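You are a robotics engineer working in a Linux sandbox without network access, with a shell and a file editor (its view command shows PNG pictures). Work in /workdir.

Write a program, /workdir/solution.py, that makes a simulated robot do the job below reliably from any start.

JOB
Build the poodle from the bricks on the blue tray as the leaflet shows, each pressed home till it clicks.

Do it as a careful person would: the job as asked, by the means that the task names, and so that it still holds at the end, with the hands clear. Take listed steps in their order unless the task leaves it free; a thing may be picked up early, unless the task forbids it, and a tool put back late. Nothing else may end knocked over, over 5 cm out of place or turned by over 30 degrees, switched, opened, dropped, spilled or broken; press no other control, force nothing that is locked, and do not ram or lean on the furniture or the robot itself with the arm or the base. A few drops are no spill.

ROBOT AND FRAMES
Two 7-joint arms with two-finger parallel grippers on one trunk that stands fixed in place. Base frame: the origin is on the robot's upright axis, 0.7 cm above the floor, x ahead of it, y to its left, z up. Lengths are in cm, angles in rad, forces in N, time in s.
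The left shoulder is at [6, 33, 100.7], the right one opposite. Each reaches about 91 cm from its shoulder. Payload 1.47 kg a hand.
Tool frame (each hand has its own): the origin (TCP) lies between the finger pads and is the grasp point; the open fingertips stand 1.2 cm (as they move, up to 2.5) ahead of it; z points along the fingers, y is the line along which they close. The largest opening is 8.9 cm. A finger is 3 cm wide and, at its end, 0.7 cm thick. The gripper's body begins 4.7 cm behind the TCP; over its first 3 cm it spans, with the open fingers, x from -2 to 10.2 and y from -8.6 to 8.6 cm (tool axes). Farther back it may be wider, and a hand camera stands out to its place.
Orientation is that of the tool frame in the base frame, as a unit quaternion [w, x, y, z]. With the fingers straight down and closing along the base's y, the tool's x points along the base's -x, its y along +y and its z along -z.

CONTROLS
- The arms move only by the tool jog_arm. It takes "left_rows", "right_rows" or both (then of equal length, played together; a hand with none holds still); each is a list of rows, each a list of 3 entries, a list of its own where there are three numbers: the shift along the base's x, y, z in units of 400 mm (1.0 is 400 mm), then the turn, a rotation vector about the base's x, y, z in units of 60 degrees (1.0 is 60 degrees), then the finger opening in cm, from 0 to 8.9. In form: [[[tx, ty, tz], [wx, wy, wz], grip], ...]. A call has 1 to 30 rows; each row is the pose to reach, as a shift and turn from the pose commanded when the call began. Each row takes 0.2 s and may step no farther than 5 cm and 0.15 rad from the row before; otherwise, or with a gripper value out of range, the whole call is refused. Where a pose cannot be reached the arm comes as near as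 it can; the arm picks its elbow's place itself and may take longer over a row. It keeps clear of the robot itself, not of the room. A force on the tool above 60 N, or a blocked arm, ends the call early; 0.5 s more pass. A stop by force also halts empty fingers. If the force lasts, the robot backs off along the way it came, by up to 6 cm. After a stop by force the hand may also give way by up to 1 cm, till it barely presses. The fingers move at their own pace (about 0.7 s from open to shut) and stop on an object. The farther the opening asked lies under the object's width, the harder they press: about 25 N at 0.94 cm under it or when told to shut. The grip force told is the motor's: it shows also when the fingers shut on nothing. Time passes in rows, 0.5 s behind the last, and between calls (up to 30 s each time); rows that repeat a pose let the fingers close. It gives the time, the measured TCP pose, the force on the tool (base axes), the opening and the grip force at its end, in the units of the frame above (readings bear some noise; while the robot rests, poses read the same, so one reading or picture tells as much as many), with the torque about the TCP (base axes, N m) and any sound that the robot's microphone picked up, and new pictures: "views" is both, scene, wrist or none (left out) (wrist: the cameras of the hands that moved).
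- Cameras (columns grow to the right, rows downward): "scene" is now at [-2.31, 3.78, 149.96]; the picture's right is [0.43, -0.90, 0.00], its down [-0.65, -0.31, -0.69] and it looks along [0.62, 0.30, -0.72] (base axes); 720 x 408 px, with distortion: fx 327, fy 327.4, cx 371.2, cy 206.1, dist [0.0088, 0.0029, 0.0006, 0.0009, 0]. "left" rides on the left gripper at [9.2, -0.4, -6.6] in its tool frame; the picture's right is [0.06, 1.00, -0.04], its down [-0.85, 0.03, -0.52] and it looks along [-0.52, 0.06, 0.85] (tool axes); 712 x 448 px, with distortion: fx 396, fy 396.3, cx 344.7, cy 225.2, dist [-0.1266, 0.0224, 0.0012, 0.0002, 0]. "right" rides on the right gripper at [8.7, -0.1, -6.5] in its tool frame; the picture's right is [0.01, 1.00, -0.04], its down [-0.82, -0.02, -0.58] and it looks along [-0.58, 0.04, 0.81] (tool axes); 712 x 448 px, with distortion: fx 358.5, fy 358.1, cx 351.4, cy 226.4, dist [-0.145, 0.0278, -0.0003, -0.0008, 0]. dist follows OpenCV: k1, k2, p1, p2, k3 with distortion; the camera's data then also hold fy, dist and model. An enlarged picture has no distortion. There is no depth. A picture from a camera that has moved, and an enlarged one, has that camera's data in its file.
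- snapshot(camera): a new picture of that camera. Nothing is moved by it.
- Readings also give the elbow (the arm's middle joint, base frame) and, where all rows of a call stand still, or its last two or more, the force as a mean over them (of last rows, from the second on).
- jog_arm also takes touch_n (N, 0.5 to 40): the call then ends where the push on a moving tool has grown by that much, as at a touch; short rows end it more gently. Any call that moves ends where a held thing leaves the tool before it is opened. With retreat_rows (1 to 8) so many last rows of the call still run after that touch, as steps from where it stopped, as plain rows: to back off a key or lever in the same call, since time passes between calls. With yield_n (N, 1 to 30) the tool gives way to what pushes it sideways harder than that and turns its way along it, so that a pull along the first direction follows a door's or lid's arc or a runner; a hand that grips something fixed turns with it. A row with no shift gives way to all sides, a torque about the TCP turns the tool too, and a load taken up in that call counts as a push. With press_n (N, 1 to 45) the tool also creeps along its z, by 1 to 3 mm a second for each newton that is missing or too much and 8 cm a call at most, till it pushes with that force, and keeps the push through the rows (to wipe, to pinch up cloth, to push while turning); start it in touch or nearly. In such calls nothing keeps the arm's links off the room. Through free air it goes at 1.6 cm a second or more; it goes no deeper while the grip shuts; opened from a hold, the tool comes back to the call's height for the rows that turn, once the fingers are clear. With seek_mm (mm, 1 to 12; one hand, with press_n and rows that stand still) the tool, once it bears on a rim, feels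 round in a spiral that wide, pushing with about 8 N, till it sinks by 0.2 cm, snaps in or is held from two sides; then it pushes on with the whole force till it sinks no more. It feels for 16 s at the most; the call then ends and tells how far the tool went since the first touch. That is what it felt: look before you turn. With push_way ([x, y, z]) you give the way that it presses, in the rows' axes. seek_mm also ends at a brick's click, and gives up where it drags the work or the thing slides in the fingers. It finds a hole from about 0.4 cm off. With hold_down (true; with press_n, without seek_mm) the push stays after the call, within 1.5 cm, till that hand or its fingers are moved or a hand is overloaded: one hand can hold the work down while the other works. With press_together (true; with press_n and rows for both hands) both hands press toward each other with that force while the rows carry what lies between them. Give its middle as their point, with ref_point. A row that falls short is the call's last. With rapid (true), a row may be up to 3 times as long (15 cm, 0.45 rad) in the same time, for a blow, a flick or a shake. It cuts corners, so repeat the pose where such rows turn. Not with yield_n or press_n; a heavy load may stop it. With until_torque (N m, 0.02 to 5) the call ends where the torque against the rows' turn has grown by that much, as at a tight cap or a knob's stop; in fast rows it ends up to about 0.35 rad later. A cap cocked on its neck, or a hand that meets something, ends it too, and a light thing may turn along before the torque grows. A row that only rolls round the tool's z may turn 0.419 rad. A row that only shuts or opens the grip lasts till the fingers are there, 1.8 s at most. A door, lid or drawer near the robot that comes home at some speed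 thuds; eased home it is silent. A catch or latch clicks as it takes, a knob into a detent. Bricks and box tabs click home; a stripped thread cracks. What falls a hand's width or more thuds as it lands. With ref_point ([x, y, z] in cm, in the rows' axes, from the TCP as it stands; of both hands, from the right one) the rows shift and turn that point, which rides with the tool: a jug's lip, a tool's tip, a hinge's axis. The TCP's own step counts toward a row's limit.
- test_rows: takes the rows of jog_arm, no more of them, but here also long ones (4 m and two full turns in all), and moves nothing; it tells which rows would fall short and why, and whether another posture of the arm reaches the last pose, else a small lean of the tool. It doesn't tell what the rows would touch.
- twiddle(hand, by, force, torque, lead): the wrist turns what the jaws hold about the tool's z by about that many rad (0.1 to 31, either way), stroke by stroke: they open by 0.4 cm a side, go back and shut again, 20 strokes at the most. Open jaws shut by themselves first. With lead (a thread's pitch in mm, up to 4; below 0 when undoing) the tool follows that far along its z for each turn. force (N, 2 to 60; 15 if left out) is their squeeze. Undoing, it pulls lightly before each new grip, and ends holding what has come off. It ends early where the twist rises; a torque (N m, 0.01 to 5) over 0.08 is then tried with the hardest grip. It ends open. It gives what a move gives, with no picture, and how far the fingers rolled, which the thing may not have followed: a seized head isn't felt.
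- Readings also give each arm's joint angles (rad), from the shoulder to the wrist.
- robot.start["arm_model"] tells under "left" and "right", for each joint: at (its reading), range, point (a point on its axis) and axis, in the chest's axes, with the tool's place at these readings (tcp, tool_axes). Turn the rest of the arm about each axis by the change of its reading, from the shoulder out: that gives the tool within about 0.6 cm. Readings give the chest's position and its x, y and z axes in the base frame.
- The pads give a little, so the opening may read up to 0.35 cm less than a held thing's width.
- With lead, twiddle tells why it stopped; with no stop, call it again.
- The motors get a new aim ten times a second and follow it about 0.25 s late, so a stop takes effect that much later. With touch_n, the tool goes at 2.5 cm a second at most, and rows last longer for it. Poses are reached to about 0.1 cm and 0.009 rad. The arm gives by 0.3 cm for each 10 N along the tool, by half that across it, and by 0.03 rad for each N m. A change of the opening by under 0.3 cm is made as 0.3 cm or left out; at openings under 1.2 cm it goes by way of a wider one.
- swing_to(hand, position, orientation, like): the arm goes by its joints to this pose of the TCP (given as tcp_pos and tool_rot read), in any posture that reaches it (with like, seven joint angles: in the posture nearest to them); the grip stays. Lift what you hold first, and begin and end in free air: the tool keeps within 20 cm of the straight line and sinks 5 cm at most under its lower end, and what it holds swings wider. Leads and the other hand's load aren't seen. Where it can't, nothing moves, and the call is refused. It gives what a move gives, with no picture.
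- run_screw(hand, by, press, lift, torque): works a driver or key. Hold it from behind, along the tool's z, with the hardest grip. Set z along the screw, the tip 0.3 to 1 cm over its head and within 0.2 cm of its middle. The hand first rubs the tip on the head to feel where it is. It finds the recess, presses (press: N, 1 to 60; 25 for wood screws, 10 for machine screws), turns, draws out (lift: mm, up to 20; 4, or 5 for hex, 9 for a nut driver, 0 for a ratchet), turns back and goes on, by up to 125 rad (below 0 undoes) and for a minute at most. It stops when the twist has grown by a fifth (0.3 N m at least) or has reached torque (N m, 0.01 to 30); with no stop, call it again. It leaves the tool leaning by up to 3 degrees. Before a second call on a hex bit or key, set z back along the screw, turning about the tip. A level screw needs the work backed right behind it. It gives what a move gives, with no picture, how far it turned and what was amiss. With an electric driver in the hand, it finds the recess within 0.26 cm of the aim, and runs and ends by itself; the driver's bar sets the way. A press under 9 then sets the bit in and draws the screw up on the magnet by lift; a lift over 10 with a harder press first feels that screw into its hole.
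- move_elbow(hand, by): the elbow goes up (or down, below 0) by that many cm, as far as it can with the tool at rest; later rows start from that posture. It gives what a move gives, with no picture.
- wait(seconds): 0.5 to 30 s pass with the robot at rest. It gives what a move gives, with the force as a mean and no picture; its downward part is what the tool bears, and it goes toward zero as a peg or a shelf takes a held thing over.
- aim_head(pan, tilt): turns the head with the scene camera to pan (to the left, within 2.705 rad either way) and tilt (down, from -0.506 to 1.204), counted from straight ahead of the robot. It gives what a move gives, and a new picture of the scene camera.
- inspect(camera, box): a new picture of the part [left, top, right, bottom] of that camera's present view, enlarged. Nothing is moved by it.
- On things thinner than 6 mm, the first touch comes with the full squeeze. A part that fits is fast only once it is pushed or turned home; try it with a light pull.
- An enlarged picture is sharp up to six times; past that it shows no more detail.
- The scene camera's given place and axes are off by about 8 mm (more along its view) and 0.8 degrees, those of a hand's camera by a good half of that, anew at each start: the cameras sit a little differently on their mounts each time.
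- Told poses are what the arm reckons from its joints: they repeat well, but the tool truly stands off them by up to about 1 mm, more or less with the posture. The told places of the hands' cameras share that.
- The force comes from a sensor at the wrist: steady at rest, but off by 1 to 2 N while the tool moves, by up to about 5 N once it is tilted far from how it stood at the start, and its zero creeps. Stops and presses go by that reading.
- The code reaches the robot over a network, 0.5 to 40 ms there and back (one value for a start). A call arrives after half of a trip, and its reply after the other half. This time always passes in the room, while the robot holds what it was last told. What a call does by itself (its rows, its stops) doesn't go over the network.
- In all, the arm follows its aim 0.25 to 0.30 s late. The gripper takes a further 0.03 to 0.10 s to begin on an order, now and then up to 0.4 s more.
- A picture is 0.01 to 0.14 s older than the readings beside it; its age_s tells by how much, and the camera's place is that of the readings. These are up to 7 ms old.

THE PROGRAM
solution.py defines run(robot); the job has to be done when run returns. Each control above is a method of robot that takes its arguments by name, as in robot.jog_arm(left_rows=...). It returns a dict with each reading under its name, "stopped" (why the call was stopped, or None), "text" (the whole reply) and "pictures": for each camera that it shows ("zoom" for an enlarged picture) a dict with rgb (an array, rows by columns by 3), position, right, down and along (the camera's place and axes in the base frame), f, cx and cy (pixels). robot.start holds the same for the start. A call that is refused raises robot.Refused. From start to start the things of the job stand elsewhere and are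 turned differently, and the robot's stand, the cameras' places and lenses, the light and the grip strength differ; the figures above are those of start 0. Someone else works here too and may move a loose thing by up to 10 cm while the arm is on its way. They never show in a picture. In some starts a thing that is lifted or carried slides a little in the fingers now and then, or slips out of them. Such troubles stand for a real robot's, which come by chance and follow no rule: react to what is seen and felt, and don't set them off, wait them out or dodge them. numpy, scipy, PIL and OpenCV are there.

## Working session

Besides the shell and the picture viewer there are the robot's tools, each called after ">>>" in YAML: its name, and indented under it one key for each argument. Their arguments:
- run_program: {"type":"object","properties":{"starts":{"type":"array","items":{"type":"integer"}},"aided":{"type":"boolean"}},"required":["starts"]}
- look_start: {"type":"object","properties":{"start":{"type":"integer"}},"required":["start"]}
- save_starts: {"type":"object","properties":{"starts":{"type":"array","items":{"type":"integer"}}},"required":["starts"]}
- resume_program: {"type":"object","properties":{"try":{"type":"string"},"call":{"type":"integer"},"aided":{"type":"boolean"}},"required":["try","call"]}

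Start 0 reads:
t: 0.0
left_tcp_pos: [29.86, 35.39, 119.66]
left_tool_rot: [-0.001, 0.0, 1.0, -0.001]
left_wrist_force: [0.0, 0.0, 0.0]
left_moment: [0.0, 0.0, 0.0]
left_gripper_width: 8.88
left_grasp_force: 0.1
left_joint angles: [-0.923, -0.777, 0.379, 1.927, 0.281, 1.943, 2.599]
left_elbow: [-2.8, 18.19, 125.0]
right_tcp_pos: [34.46, -40.26, 116.51]
right_tool_rot: [0.0, 0.0, 1.0, 0.0]
right_wrist_force: [0.0, 0.0, 0.0]
right_moment: [0.0, 0.0, 0.0]
right_gripper_width: 8.88
right_grasp_force: 0.0
right_joint angles: [1.381, -1.075, -0.648, 1.894, -0.667, 2.11, -2.492]
right_elbow: [4.6, -56.89, 118.3]
chest position: [0.01, -0.02, 100.69]
chest axes: [[1.0, -0.0001, 0.0], [0.0001, 1.0, 0.0], [0.0, 0.0, 1.0]]
head pan, tilt: [0.447, 0.808]
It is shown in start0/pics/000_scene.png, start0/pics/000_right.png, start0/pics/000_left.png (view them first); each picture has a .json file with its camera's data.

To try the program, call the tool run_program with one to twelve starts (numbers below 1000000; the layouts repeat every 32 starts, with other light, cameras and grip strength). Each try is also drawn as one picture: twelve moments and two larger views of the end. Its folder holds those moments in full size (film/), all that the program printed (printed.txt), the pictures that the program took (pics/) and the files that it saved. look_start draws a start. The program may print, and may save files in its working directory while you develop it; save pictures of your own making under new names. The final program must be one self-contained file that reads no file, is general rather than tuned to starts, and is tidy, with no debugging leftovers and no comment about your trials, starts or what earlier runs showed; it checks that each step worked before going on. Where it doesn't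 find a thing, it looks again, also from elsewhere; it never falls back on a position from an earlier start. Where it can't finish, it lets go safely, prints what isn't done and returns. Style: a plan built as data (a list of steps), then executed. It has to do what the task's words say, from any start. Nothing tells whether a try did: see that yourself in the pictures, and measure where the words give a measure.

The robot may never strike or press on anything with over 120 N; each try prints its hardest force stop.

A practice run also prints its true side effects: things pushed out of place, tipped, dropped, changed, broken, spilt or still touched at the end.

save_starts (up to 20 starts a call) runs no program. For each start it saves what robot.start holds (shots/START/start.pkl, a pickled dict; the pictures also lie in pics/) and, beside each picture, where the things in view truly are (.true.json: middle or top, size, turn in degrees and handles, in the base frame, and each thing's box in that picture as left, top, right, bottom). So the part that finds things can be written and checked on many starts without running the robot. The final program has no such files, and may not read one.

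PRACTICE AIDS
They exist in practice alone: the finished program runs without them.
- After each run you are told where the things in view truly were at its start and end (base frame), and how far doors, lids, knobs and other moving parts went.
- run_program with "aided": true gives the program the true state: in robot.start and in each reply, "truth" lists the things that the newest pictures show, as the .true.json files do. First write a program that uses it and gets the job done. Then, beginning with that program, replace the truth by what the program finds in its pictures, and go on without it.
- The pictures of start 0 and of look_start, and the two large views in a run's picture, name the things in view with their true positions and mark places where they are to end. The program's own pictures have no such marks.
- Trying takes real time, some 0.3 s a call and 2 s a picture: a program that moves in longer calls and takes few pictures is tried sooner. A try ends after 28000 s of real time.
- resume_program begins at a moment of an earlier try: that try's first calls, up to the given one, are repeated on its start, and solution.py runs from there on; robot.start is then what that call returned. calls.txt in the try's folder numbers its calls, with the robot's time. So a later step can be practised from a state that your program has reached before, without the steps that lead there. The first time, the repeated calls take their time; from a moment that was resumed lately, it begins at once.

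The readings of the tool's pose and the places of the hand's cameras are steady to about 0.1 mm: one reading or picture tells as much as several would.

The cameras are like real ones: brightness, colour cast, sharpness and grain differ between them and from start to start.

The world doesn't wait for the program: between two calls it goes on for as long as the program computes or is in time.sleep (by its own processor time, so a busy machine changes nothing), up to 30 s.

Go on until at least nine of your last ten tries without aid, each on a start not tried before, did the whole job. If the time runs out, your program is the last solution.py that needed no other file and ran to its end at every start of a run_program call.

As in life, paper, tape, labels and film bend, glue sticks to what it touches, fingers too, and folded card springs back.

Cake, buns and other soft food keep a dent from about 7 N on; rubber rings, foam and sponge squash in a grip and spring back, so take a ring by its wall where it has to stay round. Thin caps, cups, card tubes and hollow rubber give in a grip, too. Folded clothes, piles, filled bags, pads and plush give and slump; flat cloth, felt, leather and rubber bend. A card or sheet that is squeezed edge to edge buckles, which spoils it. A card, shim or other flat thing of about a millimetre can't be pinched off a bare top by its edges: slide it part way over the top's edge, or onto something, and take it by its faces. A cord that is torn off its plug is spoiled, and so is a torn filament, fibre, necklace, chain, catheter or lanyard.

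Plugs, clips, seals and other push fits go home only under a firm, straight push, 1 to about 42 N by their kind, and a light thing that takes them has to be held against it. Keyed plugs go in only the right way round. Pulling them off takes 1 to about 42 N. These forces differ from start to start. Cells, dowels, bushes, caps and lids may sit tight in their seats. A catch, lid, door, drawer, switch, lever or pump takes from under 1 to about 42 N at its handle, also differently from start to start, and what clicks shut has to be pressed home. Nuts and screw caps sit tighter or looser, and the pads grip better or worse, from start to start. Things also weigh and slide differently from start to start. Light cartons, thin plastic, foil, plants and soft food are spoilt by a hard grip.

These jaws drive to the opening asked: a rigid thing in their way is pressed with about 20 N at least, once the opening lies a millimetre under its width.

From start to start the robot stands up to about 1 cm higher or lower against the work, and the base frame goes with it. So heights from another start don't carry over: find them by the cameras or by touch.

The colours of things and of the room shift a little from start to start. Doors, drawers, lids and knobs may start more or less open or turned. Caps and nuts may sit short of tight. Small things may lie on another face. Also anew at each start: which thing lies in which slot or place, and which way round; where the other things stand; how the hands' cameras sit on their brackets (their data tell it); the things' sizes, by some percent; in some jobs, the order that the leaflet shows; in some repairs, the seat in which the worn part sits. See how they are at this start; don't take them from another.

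```bash
cd /workdir; ls -laR . | head -50; cat start0/pics/*.json; nproc; free -g; python3 -c "import cv2, numpy, scipy; print(cv2.__version__, numpy.__version__, scipy.__version__)"
```

```text
.:
total 16
drwxr-xr-x  4 agent agent 4096 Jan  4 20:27 .
drwxr-xr-x 22 root  root  4096 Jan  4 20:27 ..
drwxr-xr-x  2 agent agent 4096 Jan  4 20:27 pics
drwxr-xr-x  3 agent agent 4096 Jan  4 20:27 start0

./pics:
total 8
drwxr-xr-x 2 agent agent 4096 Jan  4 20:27 .
drwxr-xr-x 4 agent agent 4096 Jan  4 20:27 ..

./start0:
total 12
drwxr-xr-x 3 agent agent 4096 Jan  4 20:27 .
drwxr-xr-x 4 agent agent 4096 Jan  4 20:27 ..
drwxr-xr-x 2 agent agent 4096 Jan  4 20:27 pics

./start0/pics:
total 1224
drwxr-xr-x 2 agent agent   4096 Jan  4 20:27 .
drwxr-xr-x 3 agent agent   4096 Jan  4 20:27 ..
-rw-r--r-- 1 agent agent    272 Jan  1  1970 000_left.json
-rw-r--r-- 1 agent agent 399371 Jan  1  1970 000_left.png
-rw-r--r-- 1 agent agent    274 Jan  1  1970 000_right.json
-rw-r--r-- 1 agent agent 355740 Jan  1  1970 000_right.png
-rw-r--r-- 1 agent agent    271 Jan  1  1970 000_scene.json
-rw-r--r-- 1 agent agent 474375 Jan  1  1970 000_scene.png
{"position": [20.62, 34.95, 126.32], "right": [-0.0626, 0.9974, 0.0358], "down": [0.8555, 0.035, 0.5167], "along": [0.5141, 0.063, -0.8554], "f": 396.0, "cx": 344.7, "cy": 225.2, "fy": 396.3, "dist": [-0.1266, 0.0224, 0.0012, 0.0002, 0], "model": "radial", "age_s": 0.051}{"position": [25.74, -40.27, 122.92], "right": [-0.0101, 0.999, 0.0453], "down": [0.8165, -0.018, 0.577], "along": [0.5772, 0.0428, -0.8155], "f": 358.5, "cx": 351.4, "cy": 226.4, "fy": 358.1, "dist": [-0.145, 0.0278, -0.0003, -0.0008, 0], "model": "radial", "age_s": 0.028}{"position": [-2.31, 3.78, 149.96], "right": [0.4325, -0.9016, 0.0], "down": [-0.652, -0.3127, -0.6907], "along":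 [0.6228, 0.2987, -0.7231], "f": 327.0, "cx": 371.2, "cy": 206.1, "fy": 327.4, "dist": [0.0088, 0.0029, 0.0006, 0.0009, 0], "model": "radial", "age_s": 0.031}2
               total        used        free      shared  buff/cache   available
Mem:               3           0           3           0           0           3
Swap:              0           0           0
4.12.0 2.3.5 1.16.1
```

View /workdir/start0/pics/000_scene.png

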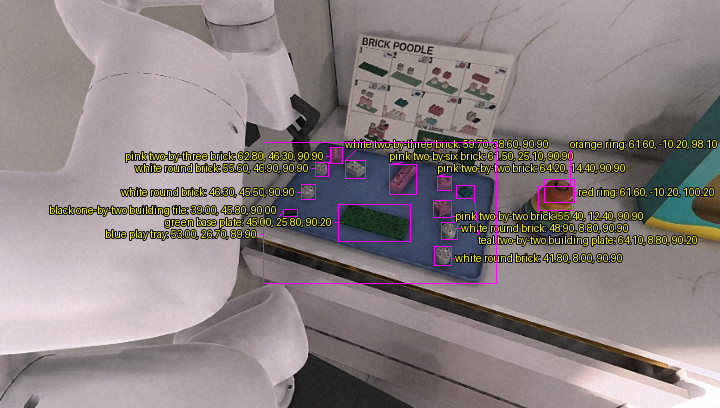

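View /workdir/start0/pics/000_right.png

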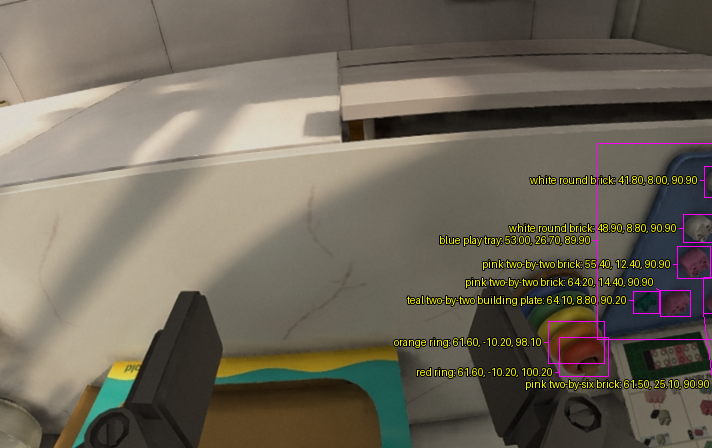

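View /workdir/start0/pics/000_left.png

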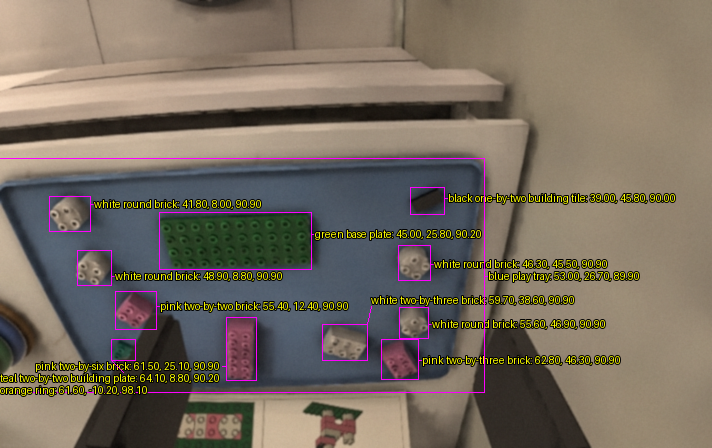

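>>> save_starts:
  starts: [0,1,2,3,4,5,6,7,8,9,10,11,12,13,14,15]

```text
shots/0: start.pkl, pics/000_scene.true.json, pics/000_right.true.json, pics/000_left.true.json
shots/1: start.pkl, pics/000_scene.true.json, pics/000_right.true.json, pics/000_left.true.json
shots/2: start.pkl, pics/000_scene.true.json, pics/000_right.true.json, pics/000_left.true.json
shots/3: start.pkl, pics/000_scene.true.json, pics/000_right.true.json, pics/000_left.true.json
shots/4: start.pkl, pics/000_scene.true.json, pics/000_right.true.json, pics/000_left.true.json
shots/5: start.pkl, pics/000_scene.true.json, pics/000_right.true.json, pics/000_left.true.json
shots/6: start.pkl, pics/000_scene.true.json, pics/000_right.true.json, pics/000_left.true.json
shots/7: start.pkl, pics/000_scene.true.json, pics/000_right.true.json, pics/000_left.true.json
shots/8: start.pkl, pics/000_scene.true.json, pics/000_right.true.json, pics/000_left.true.json
shots/9: start.pkl, pics/000_scene.true.json, pics/000_right.true.json, pics/000_left.true.json
shots/10: start.pkl, pics/000_scene.true.json, pics/000_right.true.json, pics/000_left.true.json
shots/11: start.pkl, pics/000_scene.true.json, pics/000_right.true.json, pics/000_left.true.json
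shots/12: start.pkl, pics/000_scene.true.json, pics/000_right.true.json, pics/000_left.true.json
shots/13: start.pkl, pics/000_scene.true.json, pics/000_right.true.json, pics/000_left.true.json
shots/14: start.pkl, pics/000_scene.true.json, pics/000_right.true.json, pics/000_left.true.json
shots/15: start.pkl, pics/000_scene.true.json, pics/000_right.true.json, pics/000_left.true.json
```

>>> look_start:
  start: 1

```text
t: 0.0
left_tcp_pos: [35.56, 47.58, 115.51]
left_tool_rot: [0.0, 0.0, 1.0, 0.0]
left_wrist_force: [0.0, 0.0, 0.0]
left_moment: [0.0, 0.0, 0.0]
left_gripper_width: 8.88
left_grasp_force: 0.1
left_joint angles: [-1.241, -0.555, 0.513, 1.922, 0.264, 1.71, 2.384]
left_elbow: [4.7, 21.2, 127.99]
right_tcp_pos: [32.08, 1.36, 118.09]
right_tool_rot: [0.0, 0.0, 1.0, 0.0]
right_wrist_force: [0.0, 0.0, 0.0]
right_moment: [0.0, 0.0, 0.0]
right_gripper_width: 8.88
right_grasp_force: 0.1
right_joint angles: [0.84, -0.087, 0.077, 1.52, 0.007, 1.709, -2.225]
right_elbow: [7.51, -30.8, 130.31]
chest position: [0.02, 0.02, 100.7]
chest axes: [[1.0, -0.0001, 0.0], [0.0001, 1.0, 0.0], [0.0, 0.0, 1.0]]
pictures: runs/002_start1/pics/000_scene.png, runs/002_start1/pics/000_right.png, runs/002_start1/pics/000_left.png
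```

```bash
cd /workdir; ls -R shots/0 runs | head -30; cat shots/0/pics/000_scene.true.json; python3 -c "
import pickle
s=pickle.load(open('shots/0/start.pkl','rb'))
for k,v in s.items():
    if k=='pictures':
        for c,p in v.items(): print(c,{a:(b if a!='rgb' else b.shape) for a,b in p.items()})
    else: print(k,':',v)
"
```

```text
runs:
002_start1

runs/002_start1:
pics

runs/002_start1/pics:
000_left.json
000_left.png
000_right.json
000_right.png
000_scene.json
000_scene.png

shots/0:
pics
start.pkl

shots/0/pics:
000_left.json
000_left.png
000_left.true.json
000_right.json
000_right.png
000_right.true.json
000_scene.json
000_scene.png
000_scene.true.json
{"time_s": 0.0, "things": [{"name": "white round brick", "centre": [55.6, 46.9, 90.9], "size": [3.2, 3.2, 2.3], "yaw": -125.0, "tilt": 0, "foot_top_z": [89.7, 92.1], "box": [315, 162, 328, 176]}, {"name": "white round brick", "centre": [48.9, 8.8, 90.9], "size": [3.2, 3.2, 2.3], "yaw": -25.0, "tilt": 0, "foot_top_z": [89.7, 92.1], "box": [441, 222, 457, 239]}, {"name": "pink two-by-two brick", "centre": [64.2, 14.4, 90.9], "size": [3.2, 3.2, 2.3], "yaw": 15.0, "tilt": 0, "foot_top_z": [89.7, 92.1], "box": [437, 176, 451, 190]}, {"name": "pink two-by-two brick", "centre": [55.4, 12.4, 90.9], "size": [3.2, 3.2, 2.3], "yaw": -133.0, "tilt": 0, "foot_top_z": [89.7, 92.1], "box": [433, 200, 451, 217]}, {"name": "pink two-by-six brick", "centre": [61.5, 25.1, 90.9], "size": [9.6, 3.2, 2.3], "yaw": 175.0, "tilt": 0, "foot_top_z": [89.7, 92.1], "box": [389, 164, 416, 194]}, {"name": "white two-by-three brick", "centre": [59.7, 38.6, 90.9], "size": [4.8, 3.2, 2.3], "yaw": -109.0, "tilt": 0, "foot_top_z": [89.7, 92.1], "box": [345, 160, 365, 178]}, {"name": "white round brick", "centre": [46.3, 45.5, 90.9], "size": [3.2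, 3.2, 2.3], "yaw": -29.0, "tilt": 0, "foot_top_z": [89.7, 92.1], "box": [301, 184, 315, 199]}, {"name": "teal two-by-two building plate", "centre": [64.1, 8.8, 90.2], "size": [3.2, 3.2, 1.1], "yaw": 148.0, "tilt": 0, "foot_top_z": [89.7, 90.8], "box": [456, 185, 474, 198]}, {"name": "pink two-by-three brick", "centre": [62.8, 46.3, 90.9], "size": [4.8, 3.2, 2.3], "yaw": -149.0, "tilt": 0, "foot_top_z": [89.7, 92.1], "box": [330, 147, 342, 163]}, {"name": "black one-by-two building tile", "centre": [39.0, 45.8, 90.0], "size": [3.2, 1.6, 0.6], "yaw": -59.0, "tilt": 0, "foot_top_z": [89.7, 90.4], "box": [283, 209, 297, 216]}, {"name": "white round brick", "centre": [41.8, 8.0, 90.9], "size": [3.2, 3.2, 2.3], "yaw": -72.0, "tilt": 0, "foot_top_z": [89.7, 92.1], "box": [434, 246, 451, 265]}, {"name": "green base plate", "centre": [45.0, 25.8, 90.2], "size": [16.0, 6.4, 1.1], "yaw": -85.0, "tilt": 0, "foot_top_z": [89.7, 90.8], "box": [338, 204, 410, 241]}, {"name": "blue play tray", "centre": [53.0, 26.7, 89.9], "size": [52.0, 33.5, 1.2], "yaw": -85.0, "tilt": 0, "foot_top_z": [89.3, 90.5], "box": [263, 142, 496, 283]}, {"name": "red ring", "centre": [61.6, -10.2, 100.2], "size": [5.7, 5.4, 2.1], "yaw": -43.0, "tilt": 0, "foot_top_z": [99.1, 101.3], "box": [544, 179, 574, 202]}, {"name": "orange ring", "centre": [61.6, -10.2, 98.1], "size": [6.9, 6.6, 2.1], "yaw": -43.0, "tilt": 0, "foot_top_z": [97.0, 99.1], "box": [538, 186, 573, 210]}]}stopped : None
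text : t: 0.0
left_tcp_pos: [29.86, 35.39, 119.66]
left_tool_rot: [-0.001, 0.0, 1.0, -0.001]
left_wrist_force: [0.0, 0.0, 0.0]
left_moment: [0.0, 0.0, 0.0]
left_gripper_width: 8.88
left_grasp_force: 0.1
left_joint angles: [-0.923, -0.777, 0.379, 1.927, 0.281, 1.943, 2.599]
left_elbow: [-2.8, 18.19, 125.0]
right_tcp_pos: [34.46, -40.26, 116.51]
right_tool_rot: [0.0, 0.0, 1.0, 0.0]
right_wrist_force: [0.0, 0.0, 0.0]
right_moment: [0.0, 0.0, 0.0]
right_gripper_width: 8.88
right_grasp_force: 0.0
right_joint angles: [1.381, -1.075, -0.648, 1.894, -0.667, 2.11, -2.492]
right_elbow: [4.6, -56.89, 118.3]
chest position: [0.01, -0.02, 100.69]
chest axes: [[1.0, -0.0001, 0.0], [0.0001, 1.0, 0.0], [0.0, 0.0, 1.0]]
head pan, tilt: [0.447, 0.808]
t : 0.0
left_tcp_pos : [29.86, 35.39, 119.66]
left_tool_rot : [-0.001, 0.0, 1.0, -0.001]
left_wrist_force : [0.0, 0.0, 0.0]
left_moment : [0.0, 0.0, 0.0]
left_gripper_width : 8.88
left_grasp_force : 0.1
left_joint angles : [-0.923, -0.777, 0.379, 1.927, 0.281, 1.943, 2.599]
left_elbow : [-2.8, 18.19, 125.0]
right_tcp_pos : [34.46, -40.26, 116.51]
right_tool_rot : [0.0, 0.0, 1.0, 0.0]
right_wrist_force : [0.0, 0.0, 0.0]
right_moment : [0.0, 0.0, 0.0]
right_gripper_width : 8.88
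right_grasp_force : 0.0
right_joint angles : [1.381, -1.075, -0.648, 1.894, -0.667, 2.11, -2.492]
right_elbow : [4.6, -56.89, 118.3]
chest position : [0.01, -0.02, 100.69]
chest axes : [[1.0, -0.0001, 0.0], [0.0001, 1.0, 0.0], [0.0, 0.0, 1.0]]
head pan, tilt : [0.447, 0.808]
scene {'position': array([ -2.31,   3.78, 149.96]), 'right': array([ 0.4325, -0.9016,  0.    ]), 'down': array([-0.652 , -0.3127, -0.6907]), 'along': array([ 0.6228,  0.2987, -0.7231]), 'f': 327.0, 'cx': 371.2, 'cy': 206.1, 'fy': 327.4, 'dist': array([0.0088, 0.0029, 0.0006, 0.0009, 0.    ]), 'model': 'radial', 'age_s': 0.031, 'rgb': (408, 720, 3)}
right {'position': array([ 25.74, -40.27, 122.92]), 'right': array([-0.0101,  0.999 ,  0.0453]), 'down': array([ 0.8165, -0.018 ,  0.577 ]), 'along': array([ 0.5772,  0.0428, -0.8155]), 'f': 358.5, 'cx': 351.4, 'cy': 226.4, 'fy': 358.1, 'dist': array([-0.145 ,  0.0278, -0.0003, -0.0008,  0.    ]), 'model': 'radial', 'age_s': 0.028, 'rgb': (448, 712, 3)}
left {'position': array([ 20.62,  34.95, 126.32]), 'right': array([-0.0626,  0.9974,  0.0358]), 'down': array([0.8555, 0.035 , 0.5167]), 'along': array([ 0.5141,  0.063 , -0.8554]), 'f': 396.0, 'cx': 344.7, 'cy': 225.2, 'fy': 396.3, 'dist': array([-0.1266,  0.0224,  0.0012,  0.0002,  0.    ]), 'model': 'radial', 'age_s': 0.051, 'rgb': (448, 712, 3)}
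arm_model : {'left': {'at': [-0.9231, -0.77702, 0.37786, 1.92719, 0.2817, 1.94325, 2.59845], 'range': [[-3.05433, 3.05433], [-2.02458, 2.05949], [-3.05433, 3.05433], [-0.05236, 3.15905], [-3.05433, 3.05433], [-1.65806, 3.10669], [-3.05433, 3.05433]], 'point': [[6.0, 33.0, 0.0], [6.0, 33.0, 0.0], [-6.4, 16.62, 20.89], [-2.75, 18.22, 24.31], [23.39, 31.49, 43.65], [23.39, 31.49, 43.65], [29.88, 35.4, 33.94]], 'axis': [[0.0, 0.0, -1.0], [-0.7975, 0.6034, 0.0], [0.4231, 0.5592, -0.713], [-0.5825, 0.7706, 0.2587], [-0.7981, -0.4817, -0.362], [-0.5166, 0.8562, -0.0005], [0.0014, 0.0014, 1.0]], 'slides': [False, False, False, False, False, False, False], 'tcp': [29.86, 35.38, 18.96], 'tool_axes': [[-1.0, 0.0003, 0.0014], [0.0003, 1.0, -0.0014], [-0.0014, -0.0014, -1.0]]}, 'right': {'at': [1.38003, -1.07442, -0.64787, 1.89333, -0.66689, 2.10975, -2.49268], 'range': [[-3.05433, 3.05433], [-2.02458, 2.05949], [-3.05433, 3.05433], [-0.05236, 3.15905], [-3.05433, 3.05433], [-1.65806, 3.10669], [-3.05433, 3.05433]], 'point': [[6.0, -33.0, 0.0], [6.0, -33.0, 0.0], [1.11, -58.3, 13.96], [4.6, -56.94, 17.64], [28.41, -44.88, 40.46], [28.41, -44.88, 40.46], [34.46, -40.28, 30.77]], 'axis': [[0.0, 0.0, 1.0], [-0.9818, 0.1897, 0.0], [-0.1668, -0.8633, 0.4763], [-0.7284, 0.4335, 0.5306], [0.6831, 0.5188, 0.514], [-0.6048, 0.7963, 0.0001], [0.0007, 0.0006, -1.0]], 'slides': [False, False, False, False, False, False, False], 'tcp': [34.47, -40.27, 15.79], 'tool_axes': [[-1.0, -0.0007, -0.0007], [-0.0007, 1.0, 0.0006], [0.0007, 0.0006, -1.0]]}}
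```

View /workdir/runs/002_start1/pics/000_scene.png

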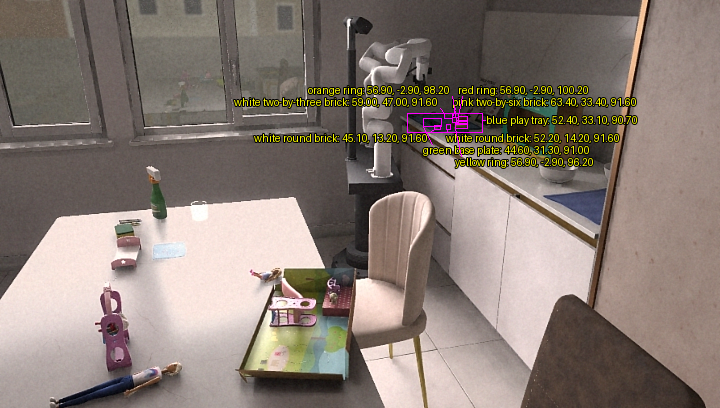

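>>> save_starts:
  starts: [16,17,18,19]

```text
shots/16: start.pkl, pics/000_scene.true.json, pics/000_right.true.json, pics/000_left.true.json
shots/17: start.pkl, pics/000_scene.true.json, pics/000_right.true.json, pics/000_left.true.json
shots/18: start.pkl, pics/000_scene.true.json, pics/000_right.true.json, pics/000_left.true.json
shots/19: start.pkl, pics/000_scene.true.json, pics/000_right.true.json, pics/000_left.true.json
```

```bash
cd /workdir; mkdir -p dev; cat > dev/survey.py <<'E'
import pickle,json,numpy as np,cv2,glob
N=20
for cam in ['scene','left','right']:
    ims=[]
    for i in range(N):
        s=pickle.load(open(f'shots/{i}/start.pkl','rb'))
        p=s['pictures'].get(cam)
        im=cv2.resize(p['rgb'][:,:,::-1],(480,290)); cv2.putText(im,str(i),(5,25),0,0.9,(0,255,255),2)
        ims.append(im)
    cv2.imwrite(f'dev/sv_{cam}.png',np.vstack([np.hstack(ims[r*4:r*4+4]) for r in range(N//4)]))
for i in range(N):
    s=pickle.load(open(f'shots/{i}/start.pkl','rb'))
    th={}
    for c in ['scene','left','right']:
        for t in json.load(open(f'shots/{i}/pics/000_{c}.true.json'))['things']:
            th[(t['name'],tuple(t['centre']))]=t
    print('==',i,s['left_tcp_pos'],s['right_tcp_pos'],'head' if 'head pan' in s['text'] else 'nohead',[(c,p['rgb'].shape[:2],p['f'],p['model'],round(p['dist'][0],2)) for c,p in s['pictures'].items()], s['pictures']['scene']['position'])
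    for k,t in sorted(th.items()):
        if 'tray' in k[0] or 'base' in k[0]: print('   ',t['name'],t['centre'],t['size'],t['yaw'],t['tilt'])
    print('    ',len([k for k in th if 'brick' in k[0] or 'building' in k[0]]),sorted(set(k[0] for k in th if 'ring' not in k[0] and 'tray' not in k[0] and 'base' not in k[0])), [t['tilt'] for t in th.values() if t['tilt']])
E
python3 dev/survey.py
```

```text
== 0 [29.86, 35.39, 119.66] [34.46, -40.26, 116.51] head [('scene', (408, 720), 327.0, 'radial', np.float64(0.01)), ('right', (448, 712), 358.5, 'radial', np.float64(-0.14)), ('left', (448, 712), 396.0, 'radial', np.float64(-0.13))] [ -2.31   3.78 149.96]
    blue play tray [53.0, 26.7, 89.9] [52.0, 33.5, 1.2] -85.0 0
    green base plate [45.0, 25.8, 90.2] [16.0, 6.4, 1.1] -85.0 0
     11 ['black one-by-two building tile', 'pink two-by-six brick', 'pink two-by-three brick', 'pink two-by-two brick', 'teal two-by-two building plate', 'white round brick', 'white two-by-three brick'] []
== 1 [35.56, 47.58, 115.51] [32.08, 1.36, 118.09] nohead [('scene', (408, 720), 539.1, 'radial', np.float64(0.02)), ('right', (448, 712), 368.6, 'radial', np.float64(-0.19)), ('left', (448, 712), 354.5, 'radial', np.float64(-0.12))] [ -20.15 -327.76  167.53]
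    blue play tray [52.4, 33.1, 90.7] [52.0, 33.5, 1.2] -78.0 0
    green base plate [44.6, 31.3, 91.0] [16.0, 6.4, 1.1] -78.0 0
     11 ['black one-by-two building tile', 'pink two-by-six brick', 'pink two-by-three brick', 'pink two-by-two brick', 'teal two-by-two building plate', 'white round brick', 'white two-by-three brick'] []
== 2 [28.03, 36.82, 119.25] [34.4, -40.41, 115.45] nohead [('scene', (408, 720), 382.1, 'radial', np.float64(0.02)), ('right', (448, 712), 334.5, 'radial', np.float64(-0.17)), ('left', (448, 712), 369.7, 'radial', np.float64(-0.14))] [-139.77 -230.06  210.16]
    green base plate [40.8, 22.6, 90.9] [16.0, 6.4, 1.1] -88.0 0
     11 ['black one-by-two building tile', 'pink two-by-six brick', 'pink two-by-three brick', 'pink two-by-two brick', 'teal two-by-two building plate', 'white round brick', 'white two-by-three brick'] []
== 3 [30.22, 24.9, 118.73] [31.99, -1.96, 124.88] nohead [('scene', (408, 720), 471.7, 'radial', np.float64(-0.04)), ('right', (448, 712), 353.3, 'radial', np.float64(-0.16)), ('left', (448, 712), 362.5, 'radial', np.float64(-0.18))] [-117.36 -232.66  133.88]
    green base plate [48.1, 17.1, 91.3] [16.0, 6.4, 1.1] -102.0 0
     11 ['black one-by-two building tile', 'pink two-by-six brick', 'pink two-by-three brick', 'pink two-by-two brick', 'teal two-by-two building plate', 'white round brick', 'white two-by-three brick'] []
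== 4 [31.08, 43.15, 122.85] [34.22, -41.04, 117.54] nohead [('scene', (408, 720), 470.3, 'radial', np.float64(-0.03)), ('right', (448, 712), 395.1, 'radial', np.float64(-0.19)), ('left', (448, 712), 329.2, 'radial', np.float64(-0.18))] [ -62.4  -247.49  135.67]
    green base plate [53.4, 27.3, 91.2] [16.0, 6.4, 1.1] -91.0 0
     11 ['black one-by-two building tile', 'pink two-by-six brick', 'pink two-by-three brick', 'pink two-by-two brick', 'teal two-by-two building plate', 'white round brick', 'white two-by-three brick'] []
== 5 [41.58, 38.07, 118.54] [42.15, -50.26, 117.47] head [('scene', (408, 720), 299.0, 'radial', np.float64(-0.02)), ('right', (448, 712), 413.8, 'radial', np.float64(-0.19)), ('left', (448, 712), 370.0, 'radial', np.float64(-0.12))] [ -1.73   2.02 149.91]
    green base plate [48.2, 15.1, 90.4] [16.0, 6.4, 1.1] -99.0 0
     11 ['black one-by-two building tile', 'pink two-by-six brick', 'pink two-by-three brick', 'pink two-by-two brick', 'teal two-by-two building plate', 'toy box', 'white round brick', 'white two-by-three brick'] []
== 6 [29.05, 36.01, 122.9] [39.08, 1.32, 116.43] nohead [('scene', (408, 720), 353.1, 'radial', np.float64(-0.02)), ('right', (448, 712), 449.5, 'radial', np.float64(-0.17)), ('left', (448, 712), 339.1, 'radial', np.float64(-0.12))] [ -89.92 -252.33  222.18]
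    blue play tray [49.9, 18.6, 90.3] [52.0, 33.5, 1.2] -92.0 0
    green base plate [41.8, 18.7, 90.6] [16.0, 6.4, 1.1] -92.0 0
     11 ['black one-by-two building tile', 'pink two-by-six brick', 'pink two-by-three brick', 'pink two-by-two brick', 'teal two-by-two building plate', 'white round brick', 'white two-by-three brick'] []
== 7 [43.28, 44.76, 115.55] [34.38, -40.3, 118.54] nohead [('scene', (408, 720), 255.7, 'radial', np.float64(-0.01)), ('right', (448, 712), 402.0, 'radial', np.float64(-0.17)), ('left', (448, 712), 375.6, 'radial', np.float64(-0.16))] [ -42.7  -215.36  218.17]
    blue play tray [58.8, 29.3, 90.0] [52.0, 33.5, 1.2] -88.0 0
    green base plate [50.8, 28.8, 90.4] [16.0, 6.4, 1.1] -88.0 0
     11 ['black one-by-two building tile', 'pink two-by-six brick', 'pink two-by-three brick', 'pink two-by-two brick', 'teal two-by-two building plate', 'white round brick', 'white two-by-three brick'] []
== 8 [38.36, 33.77, 120.09] [40.61, -53.15, 114.98] nohead [('scene', (408, 720), 555.5, 'radial', np.float64(-0.01)), ('right', (448, 712), 378.9, 'radial', np.float64(-0.14)), ('left', (448, 712), 395.8, 'radial', np.float64(-0.17))] [-214.42 -249.62  155.09]
     11 ['black one-by-two building tile', 'pink two-by-six brick', 'pink two-by-three brick', 'pink two-by-two brick', 'teal two-by-two building plate', 'toy box', 'white round brick', 'white two-by-three brick'] []
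== 9 [31.13, 42.24, 117.66] [32.01, 1.81, 122.95] nohead [('scene', (408, 720), 450.7, 'radial', np.float64(-0.04)), ('right', (448, 712), 384.0, 'radial', np.float64(-0.15)), ('left', (448, 712), 357.4, 'radial', np.float64(-0.15))] [ -67.35 -240.96  131.43]
    blue play tray [53.4, 37.1, 90.6] [52.0, 33.5, 1.2] -80.0 0
    green base plate [45.5, 35.5, 90.9] [16.0, 6.4, 1.1] -80.0 0
     11 ['black one-by-two building tile', 'pink two-by-six brick', 'pink two-by-three brick', 'pink two-by-two brick', 'teal two-by-two building plate', 'white round brick', 'white two-by-three brick'] []
== 10 [27.19, 37.43, 119.45] [31.75, 4.38, 118.36] nohead [('scene', (408, 720), 550.0, 'radial', np.float64(0.01)), ('right', (448, 712), 358.1, 'radial', np.float64(-0.19)), ('left', (448, 712), 368.1, 'radial', np.float64(-0.16))] [-105.48 -276.65  145.1 ]
    blue play tray [47.3, 20.4, 90.2] [52.0, 33.5, 1.2] -88.0 0
    green base plate [39.3, 19.9, 90.5] [16.0, 6.4, 1.1] -88.0 0
     11 ['black one-by-two building tile', 'pink two-by-six brick', 'pink two-by-three brick', 'pink two-by-two brick', 'teal two-by-two building plate', 'white round brick', 'white two-by-three brick'] []
== 11 [26.22, 38.16, 123.83] [39.15, 0.25, 115.91] nohead [('scene', (408, 720), 342.5, 'radial', np.float64(0.01)), ('right', (448, 712), 389.8, 'radial', np.float64(-0.2)), ('left', (448, 712), 337.4, 'radial', np.float64(-0.14))] [-113.45   79.52  176.95]
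     11 ['black one-by-two building tile', 'pink two-by-six brick', 'pink two-by-three brick', 'pink two-by-two brick', 'teal two-by-two building plate', 'white round brick', 'white two-by-three brick'] []
== 12 [34.26, 40.92, 114.96] [43.24, -47.69, 114.07] nohead [('scene', (408, 720), 424.6, 'radial', np.float64(0.02)), ('right', (448, 712), 381.2, 'radial', np.float64(-0.18)), ('left', (448, 712), 330.6, 'radial', np.float64(-0.15))] [ -95.03 -236.13  131.25]
    green base plate [53.7, 20.4, 90.1] [16.0, 6.4, 1.1] -98.0 0
     11 ['black one-by-two building tile', 'pink two-by-six brick', 'pink two-by-three brick', 'pink two-by-two brick', 'teal two-by-two building plate', 'toy box', 'white round brick', 'white two-by-three brick'] []
== 13 [32.17, 33.27, 118.06] [31.94, 0.03, 123.12] nohead [('scene', (408, 720), 555.5, 'radial', np.float64(0.01)), ('right', (448, 712), 377.3, 'radial', np.float64(-0.13)), ('left', (448, 712), 410.0, 'radial', np.float64(-0.16))] [-132.79 -332.18  223.07]
    blue play tray [49.6, 30.0, 91.2] [52.0, 33.5, 1.2] -84.0 0
    green base plate [41.6, 29.0, 91.5] [16.0, 6.4, 1.1] -85.0 0
     11 ['black one-by-two building tile', 'pink two-by-six brick', 'pink two-by-three brick', 'pink two-by-two brick', 'teal two-by-two building plate', 'white round brick', 'white two-by-three brick'] []
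== 14 [33.78, 31.59, 114.27] [39.13, -1.47, 114.54] head [('scene', (408, 720), 308.6, 'radial', np.float64(0.02)), ('right', (448, 712), 382.6, 'radial', np.float64(-0.14)), ('left', (448, 712), 359.7, 'radial', np.float64(-0.15))] [ -1.94   2.47 149.77]
    blue play tray [56.4, 12.8, 91.0] [52.0, 33.5, 1.2] -105.0 0
    green base plate [48.6, 14.7, 91.3] [16.0, 6.4, 1.1] -105.0 0
     11 ['black one-by-two building tile', 'pink two-by-six brick', 'pink two-by-three brick', 'pink two-by-two brick', 'teal two-by-two building plate', 'white round brick', 'white two-by-three brick'] []
== 15 [43.39, 45.13, 121.35] [39.08, 2.56, 113.36] nohead [('scene', (408, 720), 468.7, 'radial', np.float64(0.02)), ('right', (448, 712), 410.5, 'radial', np.float64(-0.18)), ('left', (448, 712), 339.9, 'radial', np.float64(-0.12))] [ -43.18 -285.63  168.01]
     11 ['black one-by-two building tile', 'pink two-by-six brick', 'pink two-by-three brick', 'pink two-by-two brick', 'teal two-by-two building plate', 'white round brick', 'white two-by-three brick'] []
== 16 [33.8, 48.13, 122.05] [38.94, 4.09, 111.14] nohead [('scene', (408, 720), 311.3, 'radial', np.float64(-0.04)), ('right', (448, 712), 356.1, 'radial', np.float64(-0.19)), ('left', (448, 712), 415.7, 'radial', np.float64(-0.16))] [   6.99 -233.42  204.05]
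     11 ['black one-by-two building tile', 'pink two-by-six brick', 'pink two-by-three brick', 'pink two-by-two brick', 'teal two-by-two building plate', 'white round brick', 'white two-by-three brick'] []
== 17 [31.3, 23.52, 117.1] [41.0, -52.49, 116.75] nohead [('scene', (408, 720), 432.3, 'radial', np.float64(0.01)), ('right', (448, 712), 382.9, 'radial', np.float64(-0.16)), ('left', (448, 712), 356.1, 'radial', np.float64(-0.13))] [-160.53 -227.46  188.85]
    green base plate [50.6, 13.5, 91.1] [16.0, 6.4, 1.1] -102.0 0
     10 ['black one-by-two building tile', 'pink two-by-six brick', 'pink two-by-three brick', 'pink two-by-two brick', 'teal two-by-two building plate', 'toy box', 'white round brick', 'white two-by-three brick'] []
== 18 [35.86, 33.61, 124.77] [39.06, -2.86, 118.42] nohead [('scene', (408, 720), 330.0, 'radial', np.float64(-0.01)), ('right', (448, 712), 370.3, 'radial', np.float64(-0.16)), ('left', (448, 712), 412.4, 'radial', np.float64(-0.14))] [ -85.69 -241.75  178.82]
    green base plate [43.9, 15.5, 91.9] [16.0, 6.4, 1.1] -94.0 0
     11 ['black one-by-two building tile', 'pink two-by-six brick', 'pink two-by-three brick', 'pink two-by-two brick', 'teal two-by-two building plate', 'white round brick', 'white two-by-three brick'] []
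== 19 [27.04, 28.22, 122.3] [34.44, -40.23, 120.51] head [('scene', (408, 720), 318.1, 'radial', np.float64(0.03)), ('right', (448, 712), 343.2, 'radial', np.float64(-0.2)), ('left', (448, 712), 338.4, 'radial', np.float64(-0.17))] [ -2.01   4.24 150.79]
    green base plate [54.8, 31.9, 91.9] [16.0, 6.4, 1.1] -85.0 0
     11 ['black one-by-two building tile', 'pink two-by-six brick', 'pink two-by-three brick', 'pink two-by-two brick', 'teal two-by-two building plate', 'white round brick', 'white two-by-three brick'] []
```

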